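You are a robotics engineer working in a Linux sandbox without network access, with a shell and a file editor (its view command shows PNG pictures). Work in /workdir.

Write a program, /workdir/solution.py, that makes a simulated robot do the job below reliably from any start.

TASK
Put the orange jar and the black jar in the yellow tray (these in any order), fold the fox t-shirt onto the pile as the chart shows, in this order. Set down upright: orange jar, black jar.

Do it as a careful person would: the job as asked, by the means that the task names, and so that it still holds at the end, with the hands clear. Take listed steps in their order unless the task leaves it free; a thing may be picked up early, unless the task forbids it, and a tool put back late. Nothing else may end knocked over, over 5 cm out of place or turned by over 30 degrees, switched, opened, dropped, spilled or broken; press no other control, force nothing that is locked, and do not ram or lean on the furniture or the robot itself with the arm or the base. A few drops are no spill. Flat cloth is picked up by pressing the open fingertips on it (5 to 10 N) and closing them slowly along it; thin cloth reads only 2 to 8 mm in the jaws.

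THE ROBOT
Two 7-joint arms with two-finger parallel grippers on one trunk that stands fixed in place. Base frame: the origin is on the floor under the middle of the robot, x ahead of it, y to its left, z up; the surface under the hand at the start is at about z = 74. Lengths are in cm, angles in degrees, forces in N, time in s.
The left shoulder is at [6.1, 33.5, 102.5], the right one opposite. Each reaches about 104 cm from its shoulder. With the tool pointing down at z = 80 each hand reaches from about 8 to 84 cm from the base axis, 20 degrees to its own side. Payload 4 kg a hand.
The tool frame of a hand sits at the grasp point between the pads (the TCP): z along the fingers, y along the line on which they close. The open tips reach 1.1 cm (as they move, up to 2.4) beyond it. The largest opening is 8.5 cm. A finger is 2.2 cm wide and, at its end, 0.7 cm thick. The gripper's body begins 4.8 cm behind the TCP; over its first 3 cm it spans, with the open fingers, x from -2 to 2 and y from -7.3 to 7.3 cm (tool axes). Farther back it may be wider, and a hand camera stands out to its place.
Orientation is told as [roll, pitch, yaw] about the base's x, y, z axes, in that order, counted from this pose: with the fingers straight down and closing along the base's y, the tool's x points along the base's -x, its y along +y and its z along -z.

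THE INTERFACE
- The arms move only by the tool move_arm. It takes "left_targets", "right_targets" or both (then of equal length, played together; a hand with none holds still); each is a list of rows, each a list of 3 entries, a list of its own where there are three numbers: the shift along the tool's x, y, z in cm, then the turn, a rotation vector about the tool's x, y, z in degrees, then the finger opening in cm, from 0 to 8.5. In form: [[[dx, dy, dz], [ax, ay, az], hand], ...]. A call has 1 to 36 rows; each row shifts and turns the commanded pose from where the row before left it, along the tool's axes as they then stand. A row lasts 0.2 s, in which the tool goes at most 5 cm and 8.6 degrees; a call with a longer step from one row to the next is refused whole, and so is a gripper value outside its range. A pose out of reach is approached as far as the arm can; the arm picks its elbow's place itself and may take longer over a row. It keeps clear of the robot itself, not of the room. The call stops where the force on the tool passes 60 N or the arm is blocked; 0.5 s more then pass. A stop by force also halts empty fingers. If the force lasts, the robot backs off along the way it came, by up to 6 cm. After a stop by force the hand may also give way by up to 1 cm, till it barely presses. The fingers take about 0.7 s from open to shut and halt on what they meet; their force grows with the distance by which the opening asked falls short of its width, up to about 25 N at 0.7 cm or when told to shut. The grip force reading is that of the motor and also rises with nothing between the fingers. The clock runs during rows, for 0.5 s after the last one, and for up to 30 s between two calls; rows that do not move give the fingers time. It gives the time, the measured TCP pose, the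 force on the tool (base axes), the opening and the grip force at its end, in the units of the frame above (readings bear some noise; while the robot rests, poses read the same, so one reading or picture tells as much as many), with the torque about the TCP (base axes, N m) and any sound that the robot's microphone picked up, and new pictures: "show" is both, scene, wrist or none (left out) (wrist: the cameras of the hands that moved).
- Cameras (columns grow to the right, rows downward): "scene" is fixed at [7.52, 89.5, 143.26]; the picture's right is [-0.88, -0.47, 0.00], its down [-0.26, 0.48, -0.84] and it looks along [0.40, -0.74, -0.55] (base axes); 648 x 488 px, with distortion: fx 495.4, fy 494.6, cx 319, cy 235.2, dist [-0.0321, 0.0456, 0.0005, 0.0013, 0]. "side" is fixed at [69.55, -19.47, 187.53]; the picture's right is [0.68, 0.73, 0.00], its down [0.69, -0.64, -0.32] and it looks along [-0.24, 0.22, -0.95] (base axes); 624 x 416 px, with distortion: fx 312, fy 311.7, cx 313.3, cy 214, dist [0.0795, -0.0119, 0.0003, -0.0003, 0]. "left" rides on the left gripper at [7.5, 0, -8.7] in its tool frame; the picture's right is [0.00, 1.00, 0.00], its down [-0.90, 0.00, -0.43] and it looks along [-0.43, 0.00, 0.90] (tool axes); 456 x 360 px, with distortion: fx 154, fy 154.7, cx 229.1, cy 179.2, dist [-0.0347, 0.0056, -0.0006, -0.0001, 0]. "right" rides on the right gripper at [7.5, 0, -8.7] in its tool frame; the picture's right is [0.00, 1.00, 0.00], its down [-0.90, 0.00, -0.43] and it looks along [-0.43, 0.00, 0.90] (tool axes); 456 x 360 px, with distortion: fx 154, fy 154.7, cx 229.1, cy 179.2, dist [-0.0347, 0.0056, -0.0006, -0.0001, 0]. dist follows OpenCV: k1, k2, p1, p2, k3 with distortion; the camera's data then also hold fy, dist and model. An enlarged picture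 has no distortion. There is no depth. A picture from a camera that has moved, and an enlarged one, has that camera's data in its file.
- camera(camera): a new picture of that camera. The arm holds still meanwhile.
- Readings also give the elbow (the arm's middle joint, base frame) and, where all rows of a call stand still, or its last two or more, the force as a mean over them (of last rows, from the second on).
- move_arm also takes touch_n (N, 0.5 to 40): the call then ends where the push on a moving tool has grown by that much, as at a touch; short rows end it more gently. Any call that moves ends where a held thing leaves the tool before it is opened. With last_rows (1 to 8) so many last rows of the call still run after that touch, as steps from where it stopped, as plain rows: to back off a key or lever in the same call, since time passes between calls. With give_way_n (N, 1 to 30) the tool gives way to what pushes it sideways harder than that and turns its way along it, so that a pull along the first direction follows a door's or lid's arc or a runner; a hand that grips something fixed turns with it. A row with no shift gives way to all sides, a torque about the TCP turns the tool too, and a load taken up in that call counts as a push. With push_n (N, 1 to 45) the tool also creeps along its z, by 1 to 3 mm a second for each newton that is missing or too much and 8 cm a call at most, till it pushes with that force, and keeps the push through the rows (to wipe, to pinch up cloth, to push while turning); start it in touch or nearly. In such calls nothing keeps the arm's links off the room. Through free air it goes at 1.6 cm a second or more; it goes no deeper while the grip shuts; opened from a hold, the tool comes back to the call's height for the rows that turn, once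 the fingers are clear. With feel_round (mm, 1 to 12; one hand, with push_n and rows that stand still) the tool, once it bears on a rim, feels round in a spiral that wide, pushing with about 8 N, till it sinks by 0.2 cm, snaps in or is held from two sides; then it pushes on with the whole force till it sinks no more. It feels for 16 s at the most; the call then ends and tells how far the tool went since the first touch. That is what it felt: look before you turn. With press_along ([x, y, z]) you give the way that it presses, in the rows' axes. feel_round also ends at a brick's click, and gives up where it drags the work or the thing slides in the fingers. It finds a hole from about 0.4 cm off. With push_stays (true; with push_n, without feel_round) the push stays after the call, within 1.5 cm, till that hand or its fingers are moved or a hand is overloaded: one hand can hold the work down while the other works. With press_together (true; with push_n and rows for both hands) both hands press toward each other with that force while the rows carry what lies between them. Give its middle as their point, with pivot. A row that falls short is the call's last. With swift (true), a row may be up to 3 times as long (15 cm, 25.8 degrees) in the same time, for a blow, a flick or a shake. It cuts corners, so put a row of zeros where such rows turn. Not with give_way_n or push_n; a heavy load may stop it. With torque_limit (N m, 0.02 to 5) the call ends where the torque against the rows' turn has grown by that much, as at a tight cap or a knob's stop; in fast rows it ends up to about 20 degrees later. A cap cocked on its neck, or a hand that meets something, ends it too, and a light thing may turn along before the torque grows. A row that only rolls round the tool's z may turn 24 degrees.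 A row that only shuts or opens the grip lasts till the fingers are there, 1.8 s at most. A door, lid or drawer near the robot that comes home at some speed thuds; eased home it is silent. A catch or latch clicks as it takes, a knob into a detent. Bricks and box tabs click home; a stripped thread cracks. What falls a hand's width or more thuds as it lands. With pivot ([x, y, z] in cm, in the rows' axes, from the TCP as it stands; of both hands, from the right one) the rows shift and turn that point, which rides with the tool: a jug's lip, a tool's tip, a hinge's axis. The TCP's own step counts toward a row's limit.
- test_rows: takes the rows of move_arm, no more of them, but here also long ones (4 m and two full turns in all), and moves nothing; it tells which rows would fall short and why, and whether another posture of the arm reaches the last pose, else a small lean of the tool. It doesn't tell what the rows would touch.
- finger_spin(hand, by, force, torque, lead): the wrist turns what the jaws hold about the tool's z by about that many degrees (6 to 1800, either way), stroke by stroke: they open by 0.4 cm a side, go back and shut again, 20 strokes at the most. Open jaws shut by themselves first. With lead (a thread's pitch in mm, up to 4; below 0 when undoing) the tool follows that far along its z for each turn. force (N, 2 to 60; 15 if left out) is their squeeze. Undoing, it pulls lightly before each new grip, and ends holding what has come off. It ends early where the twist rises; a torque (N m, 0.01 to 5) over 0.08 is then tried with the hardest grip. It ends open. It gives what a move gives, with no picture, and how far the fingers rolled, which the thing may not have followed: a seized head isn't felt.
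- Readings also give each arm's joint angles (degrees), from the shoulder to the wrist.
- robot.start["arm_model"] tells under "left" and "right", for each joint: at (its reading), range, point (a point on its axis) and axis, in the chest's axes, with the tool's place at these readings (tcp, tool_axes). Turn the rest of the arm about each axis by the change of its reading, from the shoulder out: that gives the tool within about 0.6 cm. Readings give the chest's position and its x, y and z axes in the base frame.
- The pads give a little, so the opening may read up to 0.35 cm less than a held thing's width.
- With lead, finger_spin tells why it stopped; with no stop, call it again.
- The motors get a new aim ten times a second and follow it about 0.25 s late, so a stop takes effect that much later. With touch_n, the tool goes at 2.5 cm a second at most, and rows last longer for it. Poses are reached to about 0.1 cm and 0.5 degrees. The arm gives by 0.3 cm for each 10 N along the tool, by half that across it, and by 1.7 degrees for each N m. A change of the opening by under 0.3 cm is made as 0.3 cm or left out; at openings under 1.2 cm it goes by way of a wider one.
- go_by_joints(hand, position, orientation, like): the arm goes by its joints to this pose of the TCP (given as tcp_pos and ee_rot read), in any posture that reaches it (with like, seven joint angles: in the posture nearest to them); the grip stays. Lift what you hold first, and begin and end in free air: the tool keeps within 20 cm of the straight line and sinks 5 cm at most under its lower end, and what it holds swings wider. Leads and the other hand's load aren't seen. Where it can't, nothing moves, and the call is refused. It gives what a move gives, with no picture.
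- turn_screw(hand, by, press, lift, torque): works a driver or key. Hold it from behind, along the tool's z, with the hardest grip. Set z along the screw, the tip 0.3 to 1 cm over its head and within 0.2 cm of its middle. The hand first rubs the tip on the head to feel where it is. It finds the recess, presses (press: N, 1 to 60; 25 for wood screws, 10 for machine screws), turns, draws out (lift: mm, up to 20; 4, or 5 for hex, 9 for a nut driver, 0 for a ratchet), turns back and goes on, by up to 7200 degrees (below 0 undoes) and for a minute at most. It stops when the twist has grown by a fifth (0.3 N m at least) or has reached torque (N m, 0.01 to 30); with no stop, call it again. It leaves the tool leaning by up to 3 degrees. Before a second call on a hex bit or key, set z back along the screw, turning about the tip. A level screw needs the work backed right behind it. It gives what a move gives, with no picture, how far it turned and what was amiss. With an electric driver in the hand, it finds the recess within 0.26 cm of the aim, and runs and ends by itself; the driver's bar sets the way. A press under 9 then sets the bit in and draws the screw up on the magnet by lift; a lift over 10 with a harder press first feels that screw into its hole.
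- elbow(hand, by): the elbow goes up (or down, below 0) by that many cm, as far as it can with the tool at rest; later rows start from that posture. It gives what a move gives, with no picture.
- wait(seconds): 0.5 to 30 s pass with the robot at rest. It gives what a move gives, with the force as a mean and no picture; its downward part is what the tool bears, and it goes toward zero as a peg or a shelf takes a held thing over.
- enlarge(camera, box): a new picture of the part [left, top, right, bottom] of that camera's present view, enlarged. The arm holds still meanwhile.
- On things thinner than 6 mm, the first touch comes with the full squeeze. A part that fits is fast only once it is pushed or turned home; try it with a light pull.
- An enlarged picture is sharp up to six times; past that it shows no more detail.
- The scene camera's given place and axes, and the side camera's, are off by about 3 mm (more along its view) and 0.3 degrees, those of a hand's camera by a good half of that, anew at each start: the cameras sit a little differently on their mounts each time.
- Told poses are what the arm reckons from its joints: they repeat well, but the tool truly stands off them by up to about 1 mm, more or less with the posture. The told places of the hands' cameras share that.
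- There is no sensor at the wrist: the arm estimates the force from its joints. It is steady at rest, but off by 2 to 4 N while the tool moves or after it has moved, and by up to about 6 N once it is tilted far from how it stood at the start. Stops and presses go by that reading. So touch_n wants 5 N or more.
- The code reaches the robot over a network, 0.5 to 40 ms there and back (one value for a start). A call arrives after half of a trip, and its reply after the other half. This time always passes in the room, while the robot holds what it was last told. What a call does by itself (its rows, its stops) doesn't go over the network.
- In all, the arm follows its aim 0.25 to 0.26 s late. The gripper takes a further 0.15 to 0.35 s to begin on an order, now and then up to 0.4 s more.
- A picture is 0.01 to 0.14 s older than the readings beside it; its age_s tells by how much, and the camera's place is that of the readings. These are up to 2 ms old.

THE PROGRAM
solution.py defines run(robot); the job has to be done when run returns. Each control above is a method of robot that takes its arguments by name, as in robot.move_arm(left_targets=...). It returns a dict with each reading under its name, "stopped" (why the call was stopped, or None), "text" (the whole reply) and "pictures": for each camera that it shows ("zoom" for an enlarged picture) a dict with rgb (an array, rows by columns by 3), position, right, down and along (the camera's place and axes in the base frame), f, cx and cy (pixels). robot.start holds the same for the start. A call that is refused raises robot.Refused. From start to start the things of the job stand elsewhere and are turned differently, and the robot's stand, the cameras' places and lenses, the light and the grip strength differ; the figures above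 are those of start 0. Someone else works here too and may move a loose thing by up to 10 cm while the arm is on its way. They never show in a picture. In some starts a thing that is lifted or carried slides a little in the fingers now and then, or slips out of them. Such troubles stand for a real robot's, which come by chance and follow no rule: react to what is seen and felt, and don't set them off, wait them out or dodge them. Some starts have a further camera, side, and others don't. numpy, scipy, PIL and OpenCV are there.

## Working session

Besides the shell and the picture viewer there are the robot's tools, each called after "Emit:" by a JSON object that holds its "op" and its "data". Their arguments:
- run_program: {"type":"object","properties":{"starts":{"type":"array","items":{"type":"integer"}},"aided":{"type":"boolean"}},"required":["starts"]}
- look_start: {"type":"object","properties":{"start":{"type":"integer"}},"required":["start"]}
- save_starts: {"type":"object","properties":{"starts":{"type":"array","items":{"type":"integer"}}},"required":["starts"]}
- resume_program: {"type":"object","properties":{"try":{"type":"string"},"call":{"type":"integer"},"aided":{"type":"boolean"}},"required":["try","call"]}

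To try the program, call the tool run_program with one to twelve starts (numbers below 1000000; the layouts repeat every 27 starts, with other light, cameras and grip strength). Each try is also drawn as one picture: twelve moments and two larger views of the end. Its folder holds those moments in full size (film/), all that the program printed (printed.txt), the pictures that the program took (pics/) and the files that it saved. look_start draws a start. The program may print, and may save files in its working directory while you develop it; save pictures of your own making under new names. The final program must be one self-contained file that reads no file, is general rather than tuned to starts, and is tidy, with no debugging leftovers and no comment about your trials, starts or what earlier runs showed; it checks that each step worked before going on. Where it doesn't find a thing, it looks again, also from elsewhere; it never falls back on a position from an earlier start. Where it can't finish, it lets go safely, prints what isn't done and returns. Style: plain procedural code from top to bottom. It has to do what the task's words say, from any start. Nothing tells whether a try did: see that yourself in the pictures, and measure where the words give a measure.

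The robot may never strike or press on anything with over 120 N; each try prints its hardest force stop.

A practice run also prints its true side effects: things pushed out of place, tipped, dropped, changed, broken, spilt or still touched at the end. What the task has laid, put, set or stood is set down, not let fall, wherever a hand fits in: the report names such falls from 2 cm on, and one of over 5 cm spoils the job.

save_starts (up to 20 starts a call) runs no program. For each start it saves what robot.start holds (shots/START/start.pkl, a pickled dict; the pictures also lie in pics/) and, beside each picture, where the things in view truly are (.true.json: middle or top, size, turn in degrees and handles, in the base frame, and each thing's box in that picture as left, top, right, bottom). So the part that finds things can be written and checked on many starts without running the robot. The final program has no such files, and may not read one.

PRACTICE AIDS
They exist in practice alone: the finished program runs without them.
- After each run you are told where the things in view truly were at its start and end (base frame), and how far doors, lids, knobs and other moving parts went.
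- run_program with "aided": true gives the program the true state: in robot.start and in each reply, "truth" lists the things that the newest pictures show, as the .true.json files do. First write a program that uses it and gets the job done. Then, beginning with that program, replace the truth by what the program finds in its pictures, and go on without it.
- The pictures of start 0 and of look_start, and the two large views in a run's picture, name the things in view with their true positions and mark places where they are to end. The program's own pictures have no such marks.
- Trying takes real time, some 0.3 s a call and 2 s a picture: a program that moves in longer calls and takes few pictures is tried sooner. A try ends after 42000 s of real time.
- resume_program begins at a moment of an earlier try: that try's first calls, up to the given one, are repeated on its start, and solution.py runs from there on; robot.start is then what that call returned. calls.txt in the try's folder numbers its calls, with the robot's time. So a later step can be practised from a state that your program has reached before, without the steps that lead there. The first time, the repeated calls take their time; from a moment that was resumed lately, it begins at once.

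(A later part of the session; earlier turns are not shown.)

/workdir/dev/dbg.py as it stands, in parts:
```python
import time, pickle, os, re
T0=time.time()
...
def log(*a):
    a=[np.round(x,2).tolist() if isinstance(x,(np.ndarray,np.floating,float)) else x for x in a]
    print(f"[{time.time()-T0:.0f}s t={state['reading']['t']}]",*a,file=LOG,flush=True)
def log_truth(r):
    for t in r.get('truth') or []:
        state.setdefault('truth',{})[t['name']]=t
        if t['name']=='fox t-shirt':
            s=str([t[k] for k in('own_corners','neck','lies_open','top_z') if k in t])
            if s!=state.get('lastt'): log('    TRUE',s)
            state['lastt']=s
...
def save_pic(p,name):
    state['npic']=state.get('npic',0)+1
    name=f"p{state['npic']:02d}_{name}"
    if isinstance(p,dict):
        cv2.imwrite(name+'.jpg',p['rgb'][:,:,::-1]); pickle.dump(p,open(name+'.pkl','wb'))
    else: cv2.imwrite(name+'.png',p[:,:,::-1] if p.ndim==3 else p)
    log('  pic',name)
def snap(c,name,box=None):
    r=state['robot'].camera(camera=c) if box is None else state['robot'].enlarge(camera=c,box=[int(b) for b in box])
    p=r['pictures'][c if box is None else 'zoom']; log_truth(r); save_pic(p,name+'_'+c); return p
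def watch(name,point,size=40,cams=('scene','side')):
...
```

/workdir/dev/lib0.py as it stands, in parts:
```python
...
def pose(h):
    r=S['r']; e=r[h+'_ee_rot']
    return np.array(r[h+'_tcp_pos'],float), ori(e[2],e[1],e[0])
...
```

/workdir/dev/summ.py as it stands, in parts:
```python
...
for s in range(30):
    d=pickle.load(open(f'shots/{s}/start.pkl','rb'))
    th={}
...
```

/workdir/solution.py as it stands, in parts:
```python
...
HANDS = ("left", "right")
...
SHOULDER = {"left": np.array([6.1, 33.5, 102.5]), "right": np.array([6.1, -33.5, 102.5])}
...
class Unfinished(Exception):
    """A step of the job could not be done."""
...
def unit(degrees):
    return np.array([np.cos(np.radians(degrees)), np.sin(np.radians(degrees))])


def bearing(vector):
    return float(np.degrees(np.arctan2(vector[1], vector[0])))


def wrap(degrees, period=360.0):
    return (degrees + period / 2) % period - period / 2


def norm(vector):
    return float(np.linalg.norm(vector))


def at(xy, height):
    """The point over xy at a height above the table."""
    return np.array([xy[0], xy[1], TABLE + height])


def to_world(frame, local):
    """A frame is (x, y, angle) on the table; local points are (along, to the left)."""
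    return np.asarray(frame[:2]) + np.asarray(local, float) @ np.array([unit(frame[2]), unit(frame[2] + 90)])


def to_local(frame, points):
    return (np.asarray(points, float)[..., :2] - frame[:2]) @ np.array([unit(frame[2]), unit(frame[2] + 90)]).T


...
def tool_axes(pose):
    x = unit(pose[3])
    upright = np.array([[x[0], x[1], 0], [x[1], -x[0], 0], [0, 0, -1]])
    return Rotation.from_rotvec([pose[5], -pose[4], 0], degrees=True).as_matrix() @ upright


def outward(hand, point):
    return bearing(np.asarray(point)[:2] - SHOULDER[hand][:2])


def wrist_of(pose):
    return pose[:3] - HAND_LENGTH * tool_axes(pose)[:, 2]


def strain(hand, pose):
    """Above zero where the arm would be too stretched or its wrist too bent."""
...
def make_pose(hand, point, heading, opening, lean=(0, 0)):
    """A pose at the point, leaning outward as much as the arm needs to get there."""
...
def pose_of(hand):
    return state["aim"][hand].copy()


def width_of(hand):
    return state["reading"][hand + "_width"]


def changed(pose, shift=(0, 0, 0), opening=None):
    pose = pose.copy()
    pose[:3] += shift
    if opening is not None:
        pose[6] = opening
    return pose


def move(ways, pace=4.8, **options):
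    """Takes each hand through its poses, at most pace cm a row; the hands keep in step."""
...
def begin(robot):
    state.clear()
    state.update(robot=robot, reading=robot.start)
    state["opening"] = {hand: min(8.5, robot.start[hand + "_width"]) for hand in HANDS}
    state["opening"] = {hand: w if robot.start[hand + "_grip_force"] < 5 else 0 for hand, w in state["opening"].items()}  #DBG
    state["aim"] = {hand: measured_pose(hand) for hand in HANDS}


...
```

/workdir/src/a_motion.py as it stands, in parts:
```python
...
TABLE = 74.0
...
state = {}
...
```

View /workdir/tmp/a.jpg

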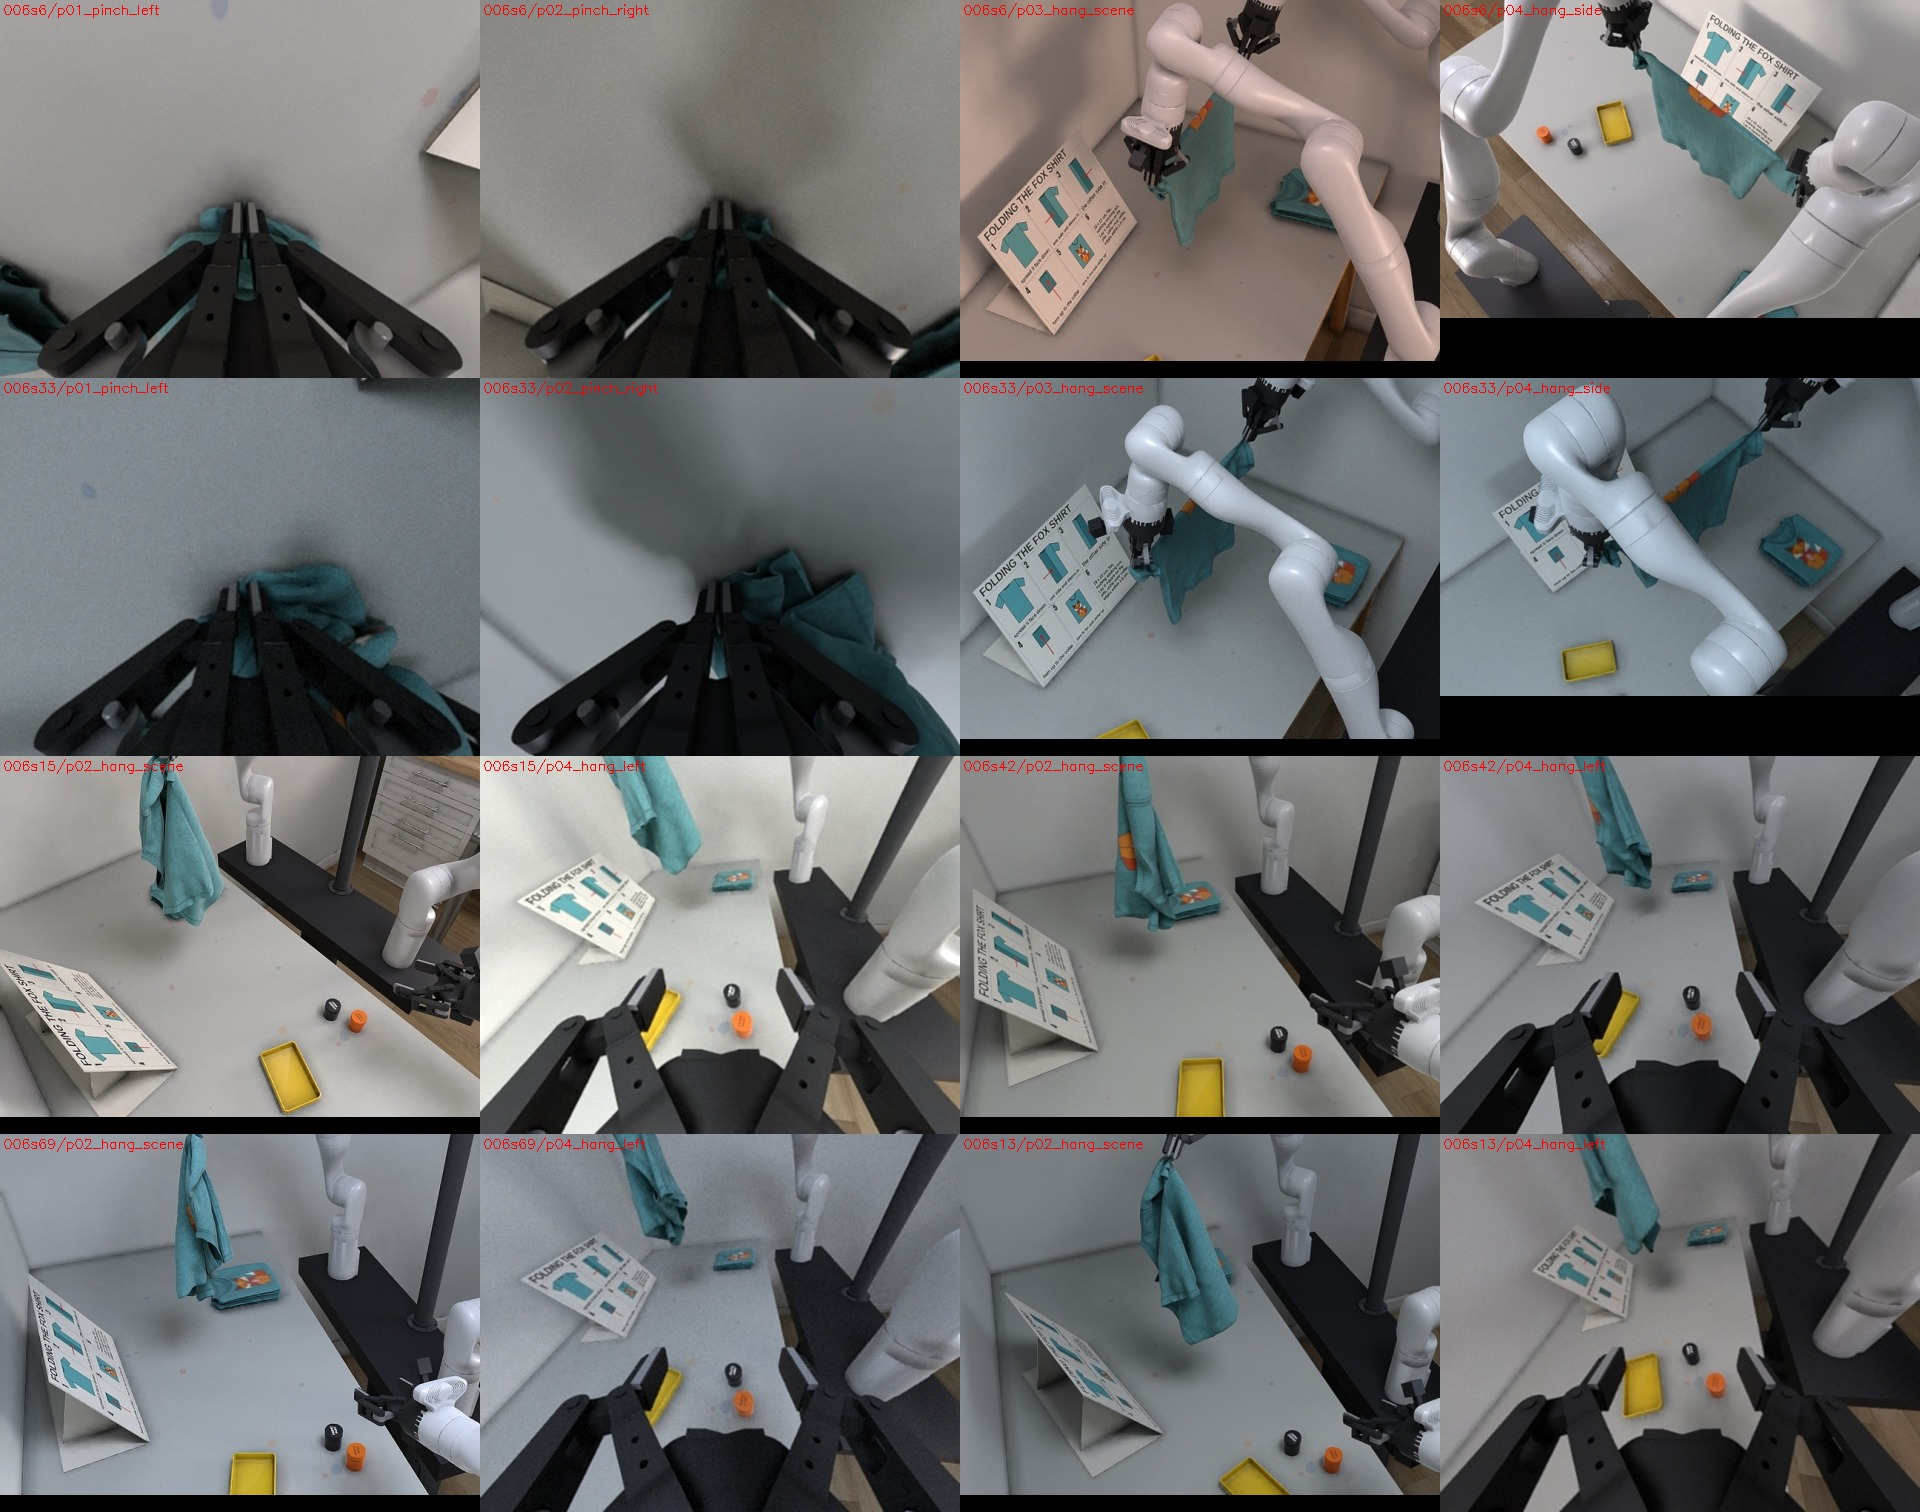

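```bash
cd /workdir
cat > src/b_pictures.py <<'E'
# ---------------------------------------------------------------- pictures
# Pictures are redrawn as maps of a level plane: rows run along x, columns along y.

CELL = 0.2
MAP_ORIGIN = np.array([12.0, -105.0])
MAP_SHAPE = (500, 1000)
MAP_XY = np.stack(np.indices(MAP_SHAPE), -1).astype(np.float32) * CELL + MAP_ORIGIN.astype(np.float32)


def take_picture(camera, box=None):
    if box is None:
        reply = state["robot"].camera(camera=camera)
    else:
        reply = state["robot"].enlarge(camera=camera, box=[int(round(edge)) for edge in box])
    log_truth(reply)  #DBG
    return reply["pictures"][camera if box is None else "zoom"]


def project(picture, points):
    """Pixel columns and rows of points in the base frame; far outside for those not in view."""
    axes = np.array([picture["right"], picture["down"], picture["along"]], np.float32)
    local = (np.asarray(points, np.float32) - np.asarray(picture["position"], np.float32)) @ axes.T
    depth = np.maximum(local[..., 2], 1e-3)
    x, y = np.clip(local[..., 0] / depth, -3, 3), np.clip(local[..., 1] / depth, -3, 3)
    if picture.get("dist") is not None:
        k1, k2, p1, p2, k3 = (float(k) for k in picture["dist"])
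        r2 = x * x + y * y
        gain = np.where(r2 < 5, 1 + r2 * (k1 + r2 * (k2 + r2 * k3)), 1)
        x, y = x * gain + 2 * p1 * x * y + p2 * (r2 + 2 * x * x), y * gain + p1 * (r2 + 2 * y * y) + 2 * p2 * x * y
    return np.stack([picture["cx"] + picture["f"] * x, picture["cy"] + picture.get("fy", picture["f"]) * y], -1)


def to_map(picture, height, layer=None):
    """The picture, or a layer made from it, drawn onto the plane at that height above the table."""
    points = np.dstack([MAP_XY, np.full(MAP_SHAPE, TABLE + height, np.float32)])
    pixels = project(picture, points).astype(np.float32)
    return cv2.remap(picture["rgb"] if layer is None else layer.astype(np.float32), pixels, None, cv2.INTER_LINEAR)


E
cat > dev/t1.py <<'E'
import pickle
exec(open('src/a_motion.py').read()); exec(open('src/b_pictures.py').read())
ims=[]
for s in (0,4,9,14,24,20,18,12,3):
    d=pickle.load(open(f'shots/{s}/start.pkl','rb'))
    m=to_map(d['pictures']['side'],0).copy()
    for x in range(20,110,10): m[int((x-12)/.2),::4]=(255,0,0)
    for y in range(-100,95,10): m[::4,int((y+105)/.2)]=(255,0,0) if y else (0,0,255)
    m=m[::-1,::-1,::-1].copy(); cv2.putText(m,str(s),(10,30),0,1,(0,0,255),2)
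    for x in range(20,110,10): cv2.putText(m,str(x),(960,500-int((x-12)/.2)),0,.6,(0,255,255),2)
    for y in range(-80,95,20): cv2.putText(m,str(y),(990-int((y+105)/.2),495),0,.6,(0,255,255),2)
    ims.append(cv2.resize(m,(660,330),interpolation=cv2.INTER_AREA))
cv2.imwrite('tmp/a.jpg',np.vstack([np.hstack(ims[i:i+3]) for i in (0,3,6)]))
E
python3 dev/t1.py
```

```text
(no output)
```

View /workdir/tmp/a.jpg

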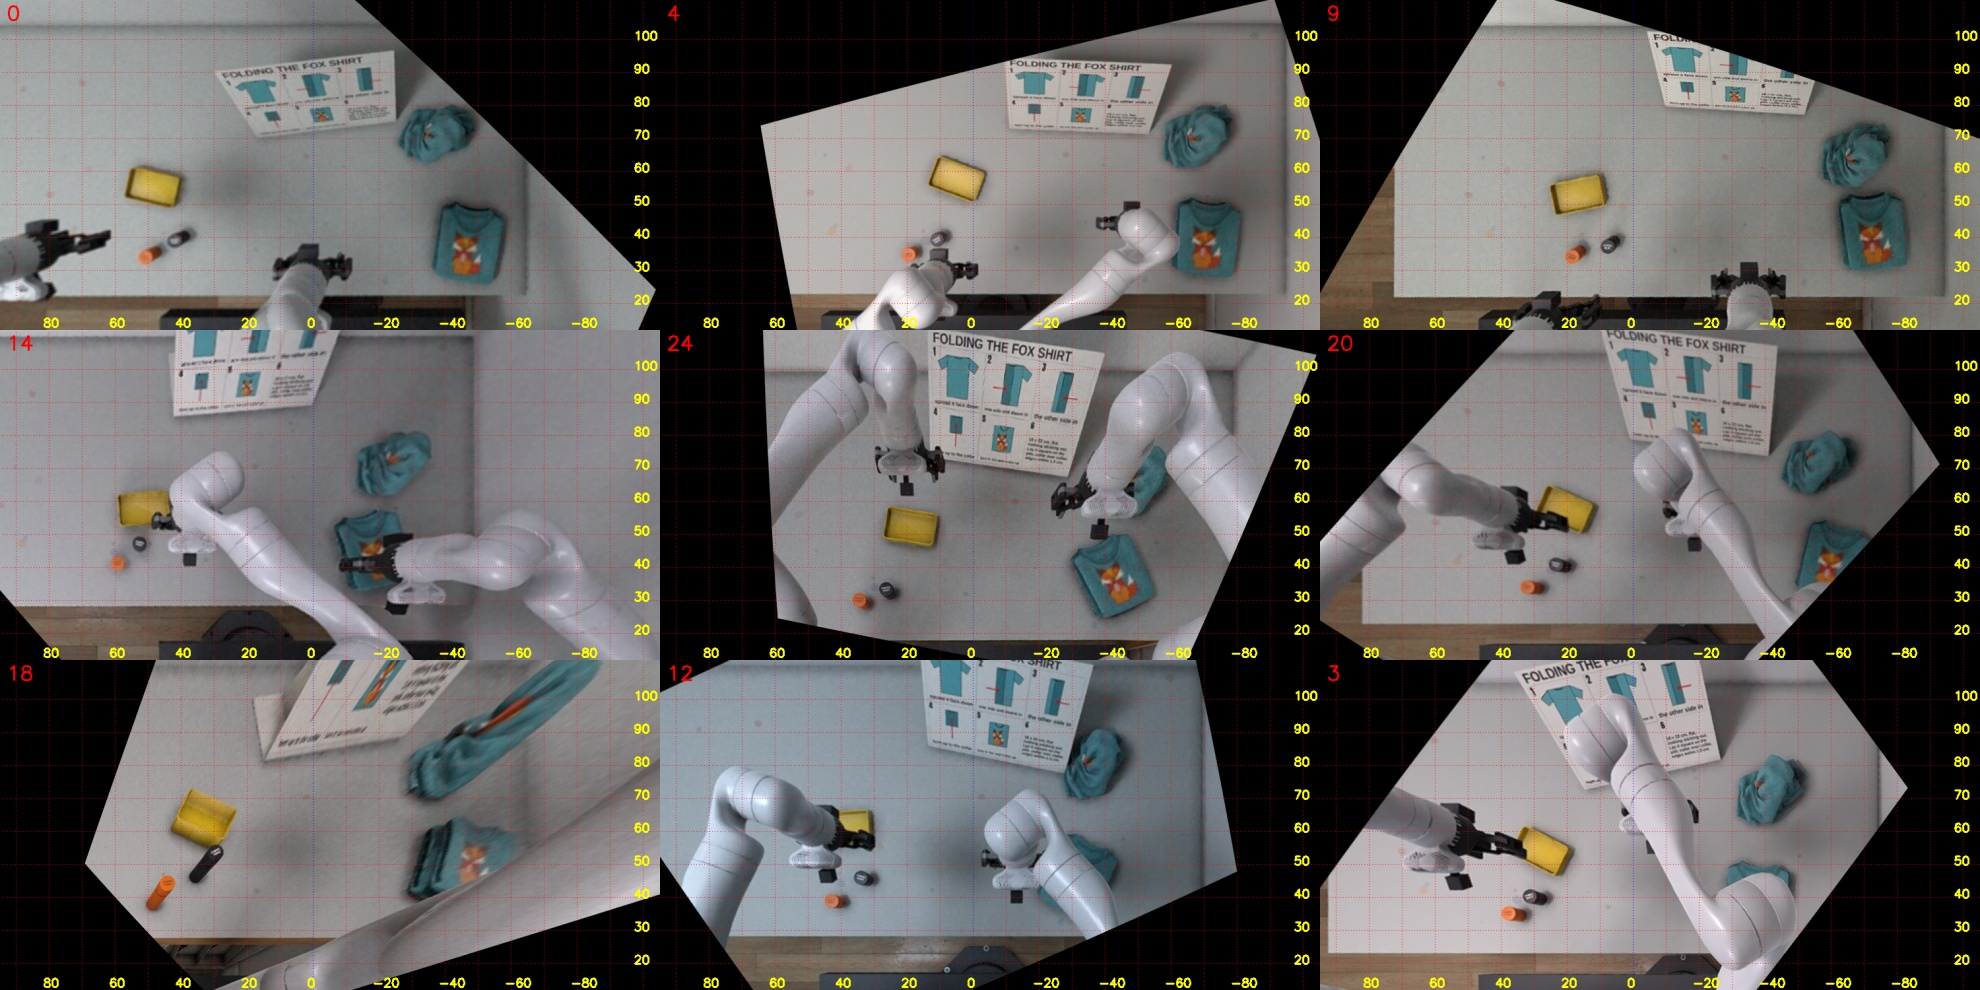

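```bash
cd /workdir
cat >> src/b_pictures.py <<'E'
def aimed_picture(hand, centre, radius, height=0.0):
    """An enlarged picture of a patch of the table, from the part of the view that the fingers leave free."""
    whole = take_picture(hand)
    rows, columns = whole["rgb"].shape[:2]
    ring = project(whole, [at(np.asarray(centre)[:2] + radius * unit(angle), height) for angle in range(0, 360, 30)])
    free = free_rows(whole)
    low, high = np.maximum(ring.min(0), 0), np.minimum(ring.max(0), [columns, free])
    tall = np.clip(max(high[1] - low[1], (high[0] - low[0]) * rows / columns), rows / 6, free)
    half = np.array([tall * columns / rows, tall]) / 2
    middle = np.clip((low + high) / 2, half, [columns, free] - half)
    return take_picture(hand, [*(middle - half), *(middle + half)])


def free_rows(picture):
    """The rows of a hand's picture that lie above its fingers."""
    return int(picture["cy"] + 0.07 * picture["f"])


def colours(hand, picture):
    """Layers that tell how teal, orange, yellow, dark or table-like each pixel is: positive means yes."""
    rgb = cv2.GaussianBlur(picture["rgb"].astype(np.float32), (0, 0), 0.7)
    seen = np.zeros(rgb.shape[:2], bool)
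    seen[1:max(free_rows(picture), 2), 1:-1] = True
    seen[-1] = False
    samples = rgb[seen][::7]
    if hand not in state.setdefault("cast", {}):
        bright = samples[samples.min(1) >= np.median(samples.min(1))]
        state["cast"][hand] = np.median(bright / bright.mean(1, keepdims=True), 0)
    samples = samples / state["cast"][hand]
    plain = samples[(np.ptp(samples, axis=1) < 0.12 * samples.max(1)) & (samples.min(1) > 50)]
    rgb /= np.median(plain, 0) * state["cast"][hand] if len(plain) > 200 else 150 * state["cast"][hand]
    red, green, blue = rgb.transpose(2, 0, 1)
    top = rgb.max(2) + 0.08
    layers = {
        "teal": (np.minimum(green, 1.1 * blue) - red) / top - 0.18,
        "warm": (red - blue) / top - 0.42,
        "orange": np.minimum((red - blue) / top - 0.36, (red - green) / top - 0.26),
        "yellow": np.minimum((green - blue) / top - 0.28, 0.27 - (red - green) / top),
        "dark": np.minimum(0.62 - top, 0.12 - np.ptp(rgb, axis=2)),
        "table": np.minimum(rgb.min(2) - 0.5, 0.14 - np.ptp(rgb, axis=2) / top),
        "light": rgb.mean(2),
        "seen": np.ones_like(top),
    }
    return {name: layer * seen for name, layer in layers.items()}


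def look(hand, centre=None, radius=None, height=0.0):
    """A view: a new picture of a hand's camera with its colour layers."""
    picture = take_picture(hand) if centre is None else aimed_picture(hand, centre, radius, height)
    picture["hand"] = hand; save_pic(picture, sys._getframe(1).f_code.co_name)  #DBG
    return {**picture, **colours(hand, picture)}


def mask_of(view, colour, height=0.0):
    return to_map(view, height, view[colour]) > 0


def disc(radius):
    size = 2 * int(round(radius / CELL)) + 1
    return cv2.getStructuringElement(cv2.MORPH_ELLIPSE, (size, size))


def grown(mask, radius):
    """The mask widened by a radius in cm, or narrowed if that is negative."""
    return (cv2.dilate if radius > 0 else cv2.erode)(mask.astype(np.uint8), disc(abs(radius))) > 0


def blobs(mask, least):
    """The connected parts of a mask with at least that many square cm, the largest first."""
    _, labels, stats, _ = cv2.connectedComponentsWithStats(mask.astype(np.uint8))
    areas = stats[1:, cv2.CC_STAT_AREA] * CELL ** 2
    return [labels == i + 1 for i in np.argsort(-areas)[:8] if areas[i] >= least]


def area_of(mask):
    return np.count_nonzero(mask) * CELL ** 2


def outline_of(mask):
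    """The outer contour of a mask's largest part, anticlockwise seen from above."""
    contours, _ = cv2.findContours(mask.astype(np.uint8), cv2.RETR_EXTERNAL, cv2.CHAIN_APPROX_NONE)
    points = (max(contours, key=cv2.contourArea)[:, 0, ::-1] * CELL + MAP_ORIGIN).astype(np.float32)
    return points if cv2.contourArea(points, True) > 0 else points[::-1].copy()


def drawn(polygon):
    cells = np.round((np.asarray(polygon) - MAP_ORIGIN)[:, ::-1] / CELL * 16).astype(np.int32)
    return cv2.fillPoly(np.zeros(MAP_SHAPE, np.uint8), [cells], 1, shift=4) > 0


def hull_of(points):
    return cv2.convexHull(np.ascontiguousarray(points, np.float32))[:, 0]


def sample(layer, points):
    cells = (np.asarray(points) - MAP_ORIGIN) / CELL
    return ndimage.map_coordinates(layer, [cells[..., 0], cells[..., 1]], order=1, mode="nearest")


def box_around(points):
    """The frame, length and width of the smallest rectangle around the points."""
    centre, size, angle = cv2.minAreaRect(np.ascontiguousarray(points, np.float32))
    return np.array([*centre, angle + (90 if size[1] > size[0] else 0)]), max(size), min(size)


def rectangle(frame, length, width):
    return to_world(frame, np.array([[1, 1], [-1, 1], [-1, -1], [1, -1]]) * [length / 2, width / 2])


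def hidden_by(view, footprint, height):
    """The part of the table that a block on this footprint covers in a view."""
    eye = np.asarray(view["position"])
    top = eye[:2] + (footprint - eye[:2]) * (eye[2] - TABLE) / (eye[2] - TABLE - height)
    return drawn(hull_of(np.vstack([footprint, top])))


E
cat > src/c_room.py <<'E'
# ---------------------------------------------------------------- the things on the table

JAR_WIDTH, JAR_HEIGHT = 4.1, 5.3
TRAY_LENGTH, TRAY_WIDTH, TRAY_RIM, TRAY_FLOOR = 15.0, 9.5, 2.5, 0.4
PILE_LENGTH, PILE_WIDTH, PILE_HEIGHT = 22.9, 18.9, 4.2
CHART_WIDTH, CHART_DEPTH, CHART_HEIGHT = 42.0, 19.3, 26.5
PRINT_ON_PILE = (0.0, 0.0, 0.0)


def on_table():
    return MAP_XY[..., 0] > state["edge"] + 0.4


def find_edge(views):
    """The x of the table's near edge."""
    near = np.abs(MAP_XY[0, :, 1]) < 25
    table = np.any([mask_of(view, "table") for view in views], 0)[:200, near].mean(1)
    return float(MAP_XY[np.argmin(np.cumsum(table - 0.45)), 0, 0])


def find_tray(view):
    for blob in blobs(grown(grown(mask_of(view, "yellow", TRAY_RIM) & on_table(), 0.6), -0.6), 35):
        frame, length, width = box_around(MAP_XY[blob])
        if abs(length - TRAY_LENGTH) < 2.5 and abs(width - TRAY_WIDTH) < 2.5:
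            return frame
    return None


def find_pile(view):
    """The frame of the pile's top shirt, pointing to its collar, from the fox printed on it."""
    teal = mask_of(view, "teal", PILE_HEIGHT)
    warm = mask_of(view, "warm", PILE_HEIGHT) & on_table()
    for blob in blobs(grown(grown(warm, 0.8), -0.8), 25):
        fox = drawn(hull_of(MAP_XY[blob]))
        if area_of(fox) > 130 or teal[grown(fox, 2.5) & ~grown(fox, 1)].mean() < 0.7:
            continue
        points = MAP_XY[blobs(grown(fox, 1.0) & ~teal, 0)[0]].astype(float)
        centre = points.mean(0)
        axis = np.linalg.eigh(np.cov(points.T))[1][:, 1]
        band = np.array([[along, side] for along in (10.5, 11.5) for side in range(-6, 7)])
        ahead, behind = (sample(teal.astype(np.float32), to_world([*centre, bearing(way)], band)).mean()
                         for way in (axis, -axis))
        angle = bearing(axis if ahead - behind + 0.5 * axis[0] > 0 else -axis) + PRINT_ON_PILE[2]
        return np.array([*to_world([*centre, angle], PRINT_ON_PILE[:2]), angle])
    return None


def pile_cover(view):
    return hidden_by(view, rectangle(state["pile"], PILE_LENGTH + 2.6, PILE_WIDTH + 3.4), PILE_HEIGHT)


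def find_chart(view, taken):
    """The frame at the middle of the chart's foot, pointing to its back, from its lowest line of print."""
    light = view["light"]
    paper = cv2.morphologyEx(light, cv2.MORPH_CLOSE, np.ones((7, 7), np.uint8))
    marks = to_map(view, 0, (paper - light) / (paper + 0.05) * (paper > 0.6)) > 0.17
    marks &= (MAP_XY[..., 0] > state["edge"] + 35) & ~taken & grown(mask_of(view, "seen"), -1.5)
    clusters = blobs(grown(marks, 3), 500)
    if not clusters:
        return None
    points = MAP_XY[clusters[0] & marks]
    hull = hull_of(points)
    sides = np.roll(hull, -1, 0) - hull
    front = np.argmin(sides[:, 1] + 0.5 * np.abs(sides[:, 0]))
    frame = np.array([*hull[front], bearing(sides[front]) + 90])
    local = to_local(frame, points)
    row = local[local[:, 0] < 3, 1]
    if abs(np.ptp(row) - CHART_WIDTH) > 16:
        return None
    return np.array([*to_world(frame, [-1.5, row.max() + 1.5 - CHART_WIDTH / 2]), frame[2]])


def clearance(points, radii=0.0):
    """How far balls at these points stay from the pile, the tray with the jars and the chart."""
    points = np.asarray(points, float)
    height = points[..., 2] - TABLE

    def from_block(local, length, width, top):
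        gaps = np.stack([np.abs(local[..., 0]) - length / 2, np.abs(local[..., 1]) - width / 2, height - top])
        return np.linalg.norm(np.maximum(gaps, 0), axis=0) + np.minimum(gaps.max(0), 0)

    pile = from_block(to_local(state["pile"], points), PILE_LENGTH + 2, PILE_WIDTH + 2, PILE_HEIGHT)
    tray = from_block(to_local(state["tray"], points), TRAY_LENGTH, TRAY_WIDTH, JAR_HEIGHT + TRAY_FLOOR)
    local = to_local(state["chart"], points)
    chart = from_block(local - [CHART_DEPTH / 2, 0], CHART_DEPTH, CHART_WIDTH, CHART_HEIGHT)
    chart = np.maximum(chart, 0.4 * height - 0.92 * local[..., 0])
    return np.minimum(np.minimum(pile, tray), chart) - radii


def hand_balls(pose):
    """Balls that cover a hand, its camera and its wrist."""
    half = pose[6] / 2
    balls = [[0, 0, -10, 4.5], [0, 0, -17, 4.8], [0, 0, -24, 4.8], [0, 0, -31, 6], [7.5, 0, -10, 3]]
    for side in (-1, 1):
        balls += [[0, side * (half + 0.3), 1.4, 1.2], [0, side * (half + 1.5), -2.5, 1.8],
                  [0, side * 5.2, -6.3, 2.2], [6, side * 3, -16, 2.5]]
    balls = np.array(balls)
    return pose[:3] + balls[:, :3] @ tool_axes(pose).T, balls[:, 3]


def awkwardness(hand, pose):
    """A cost for a pose: near things, near the end of the wrist's roll, or out of reach."""
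    roll = abs(pose[3] - outward(hand, wrist_of(pose)))
    room = clearance(*hand_balls(pose)).min()
    return 3 * max(0, 2 - room) ** 2 + max(0, roll - 145) ** 2 / 60 + 10 * max(0, strain(hand, pose))


def lookout(hand, centre, height=44.0):
    """The pose from which a hand's camera has that place in the middle of its free view."""
    back = 8 + 0.16 * height
    return make_pose(hand, at([centre[0] - back, centre[1]], height), 0, 8.5, (15, 0))


def resting(hand):
    return make_pose(hand, at([36, 0.95 * SHOULDER[hand][1]], 36), 0, 8.5)


def survey():
    """Finds the table's edge, the tray, the pile, the chart and the crumpled shirt."""
    for spread, ahead in ((24, 46), (30, 54), (18, 42)):
        move({"left": lookout("left", (ahead, spread)), "right": lookout("right", (ahead, -spread))}, pace=10)
        views = [look(hand) for hand in HANDS]
        state["edge"] = find_edge(views)
        trays = [frame for frame in map(find_tray, views) if frame is not None]
        piles = [frame for frame in map(find_pile, views) if frame is not None]
        if not trays or not piles:
            continue
        state["tray"], state["pile"] = trays[0], piles[-1]
        teal = [mask_of(view, "teal") & ~pile_cover(view) for view in views]
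        agreed = np.all([mask | ~mask_of(view, "seen") for mask, view in zip(teal, views)], 0)
        heaps = blobs(grown(grown(agreed & (teal[0] | teal[1]), -2), 2), 120)
        if not heaps:
            continue
        state["shirt"] = MAP_XY[heaps[0]].mean(0).astype(float)
        between = np.array([state["edge"] + 62, (state["tray"][1] + state["pile"][1]) / 2])
        for hand in HANDS if between[1] > 0 else HANDS[::-1]:
            view = look(hand, between, 42)
            heap = [blob for blob in blobs(mask_of(view, "teal"), 20) if (blob & heaps[0]).any()]
            tray = hidden_by(view, rectangle(state["tray"], TRAY_LENGTH, TRAY_WIDTH), TRAY_RIM)
            state["chart"] = find_chart(view, grown(np.any(heap + [heaps[0], tray, pile_cover(view)], 0), 2))
            if state["chart"] is not None:
                log("SURVEY", *[x for k in ("edge", "tray", "pile", "chart", "shirt") for x in (k, state[k])])  #DBG
                return
    raise Unfinished("the tray, the pile, the chart or the shirt was not found")


E
cat > src/d_jars.py <<'E'
# ---------------------------------------------------------------- the jars

JARS = {"black jar": "dark", "orange jar": "orange"}


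def find_jar(view, name):
    """The middle of a jar on the table or in the tray."""
    mask = mask_of(view, JARS[name], JAR_HEIGHT / 2) & on_table() & ~grown(mask_of(view, "teal", JAR_HEIGHT / 2), 0.6)
    mask &= (to_local(state["chart"], MAP_XY)[..., 0] < 0) & ~pile_cover(view)
    cloth = grown(grown(mask_of(view, "teal", JAR_HEIGHT / 2), -0.4), 3)
    unseen = ~grown(mask_of(view, "seen", JAR_HEIGHT / 2), -0.4)
    for blob in blobs(grown(grown(grown(mask, 0.6), -1.6), 1.0), 9):
        frame, length, width = box_around(MAP_XY[blob])
        if 3.2 < width < 6.2 and length < 11.5 and not (blob & (cloth | unseen)).any():
            return MAP_XY[drawn(hull_of(MAP_XY[blob]))].mean(0).astype(float)
    return None


def in_tray(place):
    return bool(np.all(np.abs(to_local(state["tray"], place)) < [TRAY_LENGTH / 2 - 1.5, TRAY_WIDTH / 2 - 1.5]))


def look_for_jars(hand):
    """Where the jars stand; the tray's place is renewed too."""
    found = {}
    middle = np.array([state["edge"] + 24, state["tray"][1]])
    for shift, height in (((0, 0), 30), ((0, -14), 40), ((0, 14), 40), ((12, 0), 40)):
        move({hand: lookout(hand, middle + shift, height)}, pace=10)
        view = look(hand, middle + shift, 40)
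        tray = find_tray(view)
        if tray is not None:
            state["tray"] = tray
        for name in JARS:
            place = find_jar(view, name)
            if place is not None:
                found[name] = place
        if len(found) == len(JARS) and tray is not None:
            break
    log("JARS", {k: np.round(v, 1).tolist() for k, v in found.items()}, state["tray"])  #DBG
    return found


def jar_heading(hand, place, others):
    """A heading at which the open fingers pass the other jar and the tray's rim."""
    def cost(heading):
        fingers = np.array([place + side * unit(heading + 90) for side in (-6, -4, 4, 6)])
        room = [np.linalg.norm(fingers - other, axis=1).min() - JAR_WIDTH / 2 for other in others]
        rim = np.abs(to_local(state["tray"], fingers[1:3])) - [TRAY_LENGTH / 2, TRAY_WIDTH / 2]
        return abs(heading - outward(hand, place)) / 200 - min(room + [np.abs(rim.max(1)).min(), 4])

    return min(outward(hand, place) + np.arange(-90, 91, 10), key=cost)


def holds_jar(hand):
    return JAR_WIDTH - 0.8 < width_of(hand) < JAR_WIDTH + 0.4


def let_go_and_rise(hand, opening=6.0):
    opened = changed(pose_of(hand), opening=opening)
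    move({hand: opened})
    move({hand: changed(opened, (0, 0, max(0, TABLE + 13 - opened[2])))}, pace=3)


def pick_jar(hand, name, place, others):
    for _ in range(4):
        heading = jar_heading(hand, place, others)
        move({hand: make_pose(hand, at(place - 1.5 * unit(heading), 11), heading, 7.5)}, pace=8)
        seen = find_jar(look(hand), name)
        if seen is None:
            return False
        moved, place = norm(seen - place), seen
        if moved < 1.2:
            break
    move({hand: make_pose(hand, at(place, 8.5), heading, 7.5)})
    if move({hand: make_pose(hand, at(place, 3.5), heading, 7.5)}, pace=1, touch_n=12):
        move({hand: changed(pose_of(hand), opening=0)})
        if holds_jar(hand):
            return True
    let_go_and_rise(hand, 7.5)
    return False


def free_slot(place, others):
    """The end of the tray that is farther from a jar in it, or else from the jar that is still to come."""
    slots = to_world(state["tray"], [[-3.3, 0], [3.3, 0]])
    return max(slots, key=lambda slot: norm(slot - others[0]) if others else -norm(slot - place))


def place_jar(hand, others):
    """Carries the held jar over the tray's rim and sets it down; False if it got lost on the way."""
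    start = pose_of(hand)
    way = np.linspace(start[:2], free_slot(start[:2], others), 20)
    crowded = any(np.linalg.norm(way - other, axis=1).min() < 8 and not in_tray(other) for other in others)
    height = 3.5 + (JAR_HEIGHT if crowded else TRAY_RIM) + 1.3
    move({hand: changed(start, (0, 0, TABLE + height - start[2]))}, pace=2)
    for _ in range(4):
        slot = free_slot(start[:2], others)
        heading = outward(hand, slot) + wrap(state["tray"][2] - outward(hand, slot), 180)
        if abs(wrap(bearing(state["tray"][:2] - slot) - outward(hand, slot))) < 150:
            heading = bearing(state["tray"][:2] - slot)
        if holds_jar(hand):
            move({hand: make_pose(hand, at(slot - 4 * unit(heading), height), heading, 0)}, pace=3)
        if not holds_jar(hand):
            let_go_and_rise(hand, 7.5)
            return False
        tray = find_tray(look(hand))
        log("TRAY", tray)  #DBG
        if tray is None:
            height = min(height + 7, 24)
            continue
        moved = norm(tray[:2] - state["tray"][:2])
        state["tray"] = tray
        if moved < 1.2:
            break
    slot = free_slot(start[:2], others)
    move({hand: [make_pose(hand, at(slot, level), heading, 0) for level in (height, 7.3)]}, pace=3)
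    if holds_jar(hand):
        move({hand: make_pose(hand, at(slot, 3.2 + TRAY_FLOOR), heading, 0)}, pace=0.4, touch_n=7)
    held = holds_jar(hand)
    let_go_and_rise(hand, 5.6)
    return held


def put_jars_in_tray():
    hand = "left" if state["tray"][1] > -8 else "right"
    idle = HANDS[1 - HANDS.index(hand)]
    move({idle: resting(idle)}, pace=10)
    for _ in range(9):
        jars = look_for_jars(hand)
        waiting = [name for name, place in jars.items() if not in_tray(place)]
        if not waiting:
            break
        name = min(waiting, key=lambda jar: norm(jars[jar] - state["tray"][:2]))
        others = [place for other, place in jars.items() if other != name]
        if pick_jar(hand, name, jars[name], others):
            place_jar(hand, others)
    return [name for name in JARS if name not in jars or not in_tray(jars[name])]


E
sed -i 's/^import time, pickle, os, re/import time, pickle, os, re, sys/' dev/dbg.py
cat > dev/e4.py <<'E'
def run(robot):
    begin(robot); log_truth(robot.start)
    try:
        survey()
        log(put_jars_in_tray())
        move({'left':resting('left'),'right':lookout('right',state['pile'],26)},pace=10)
        log('PILE',find_pile(look('right',state['pile'],16,4)))
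        move({'right':lookout('right',state['shirt']+[5,0],32)},pace=10)
        look('right',state['shirt'],18)
    except Exception as e:
        import traceback; log(traceback.format_exc()); print('EXC',e)
E
cat src/[a-d]_*.py dev/dbg.py dev/e4.py > solution.py
```

```text
(no output)
```

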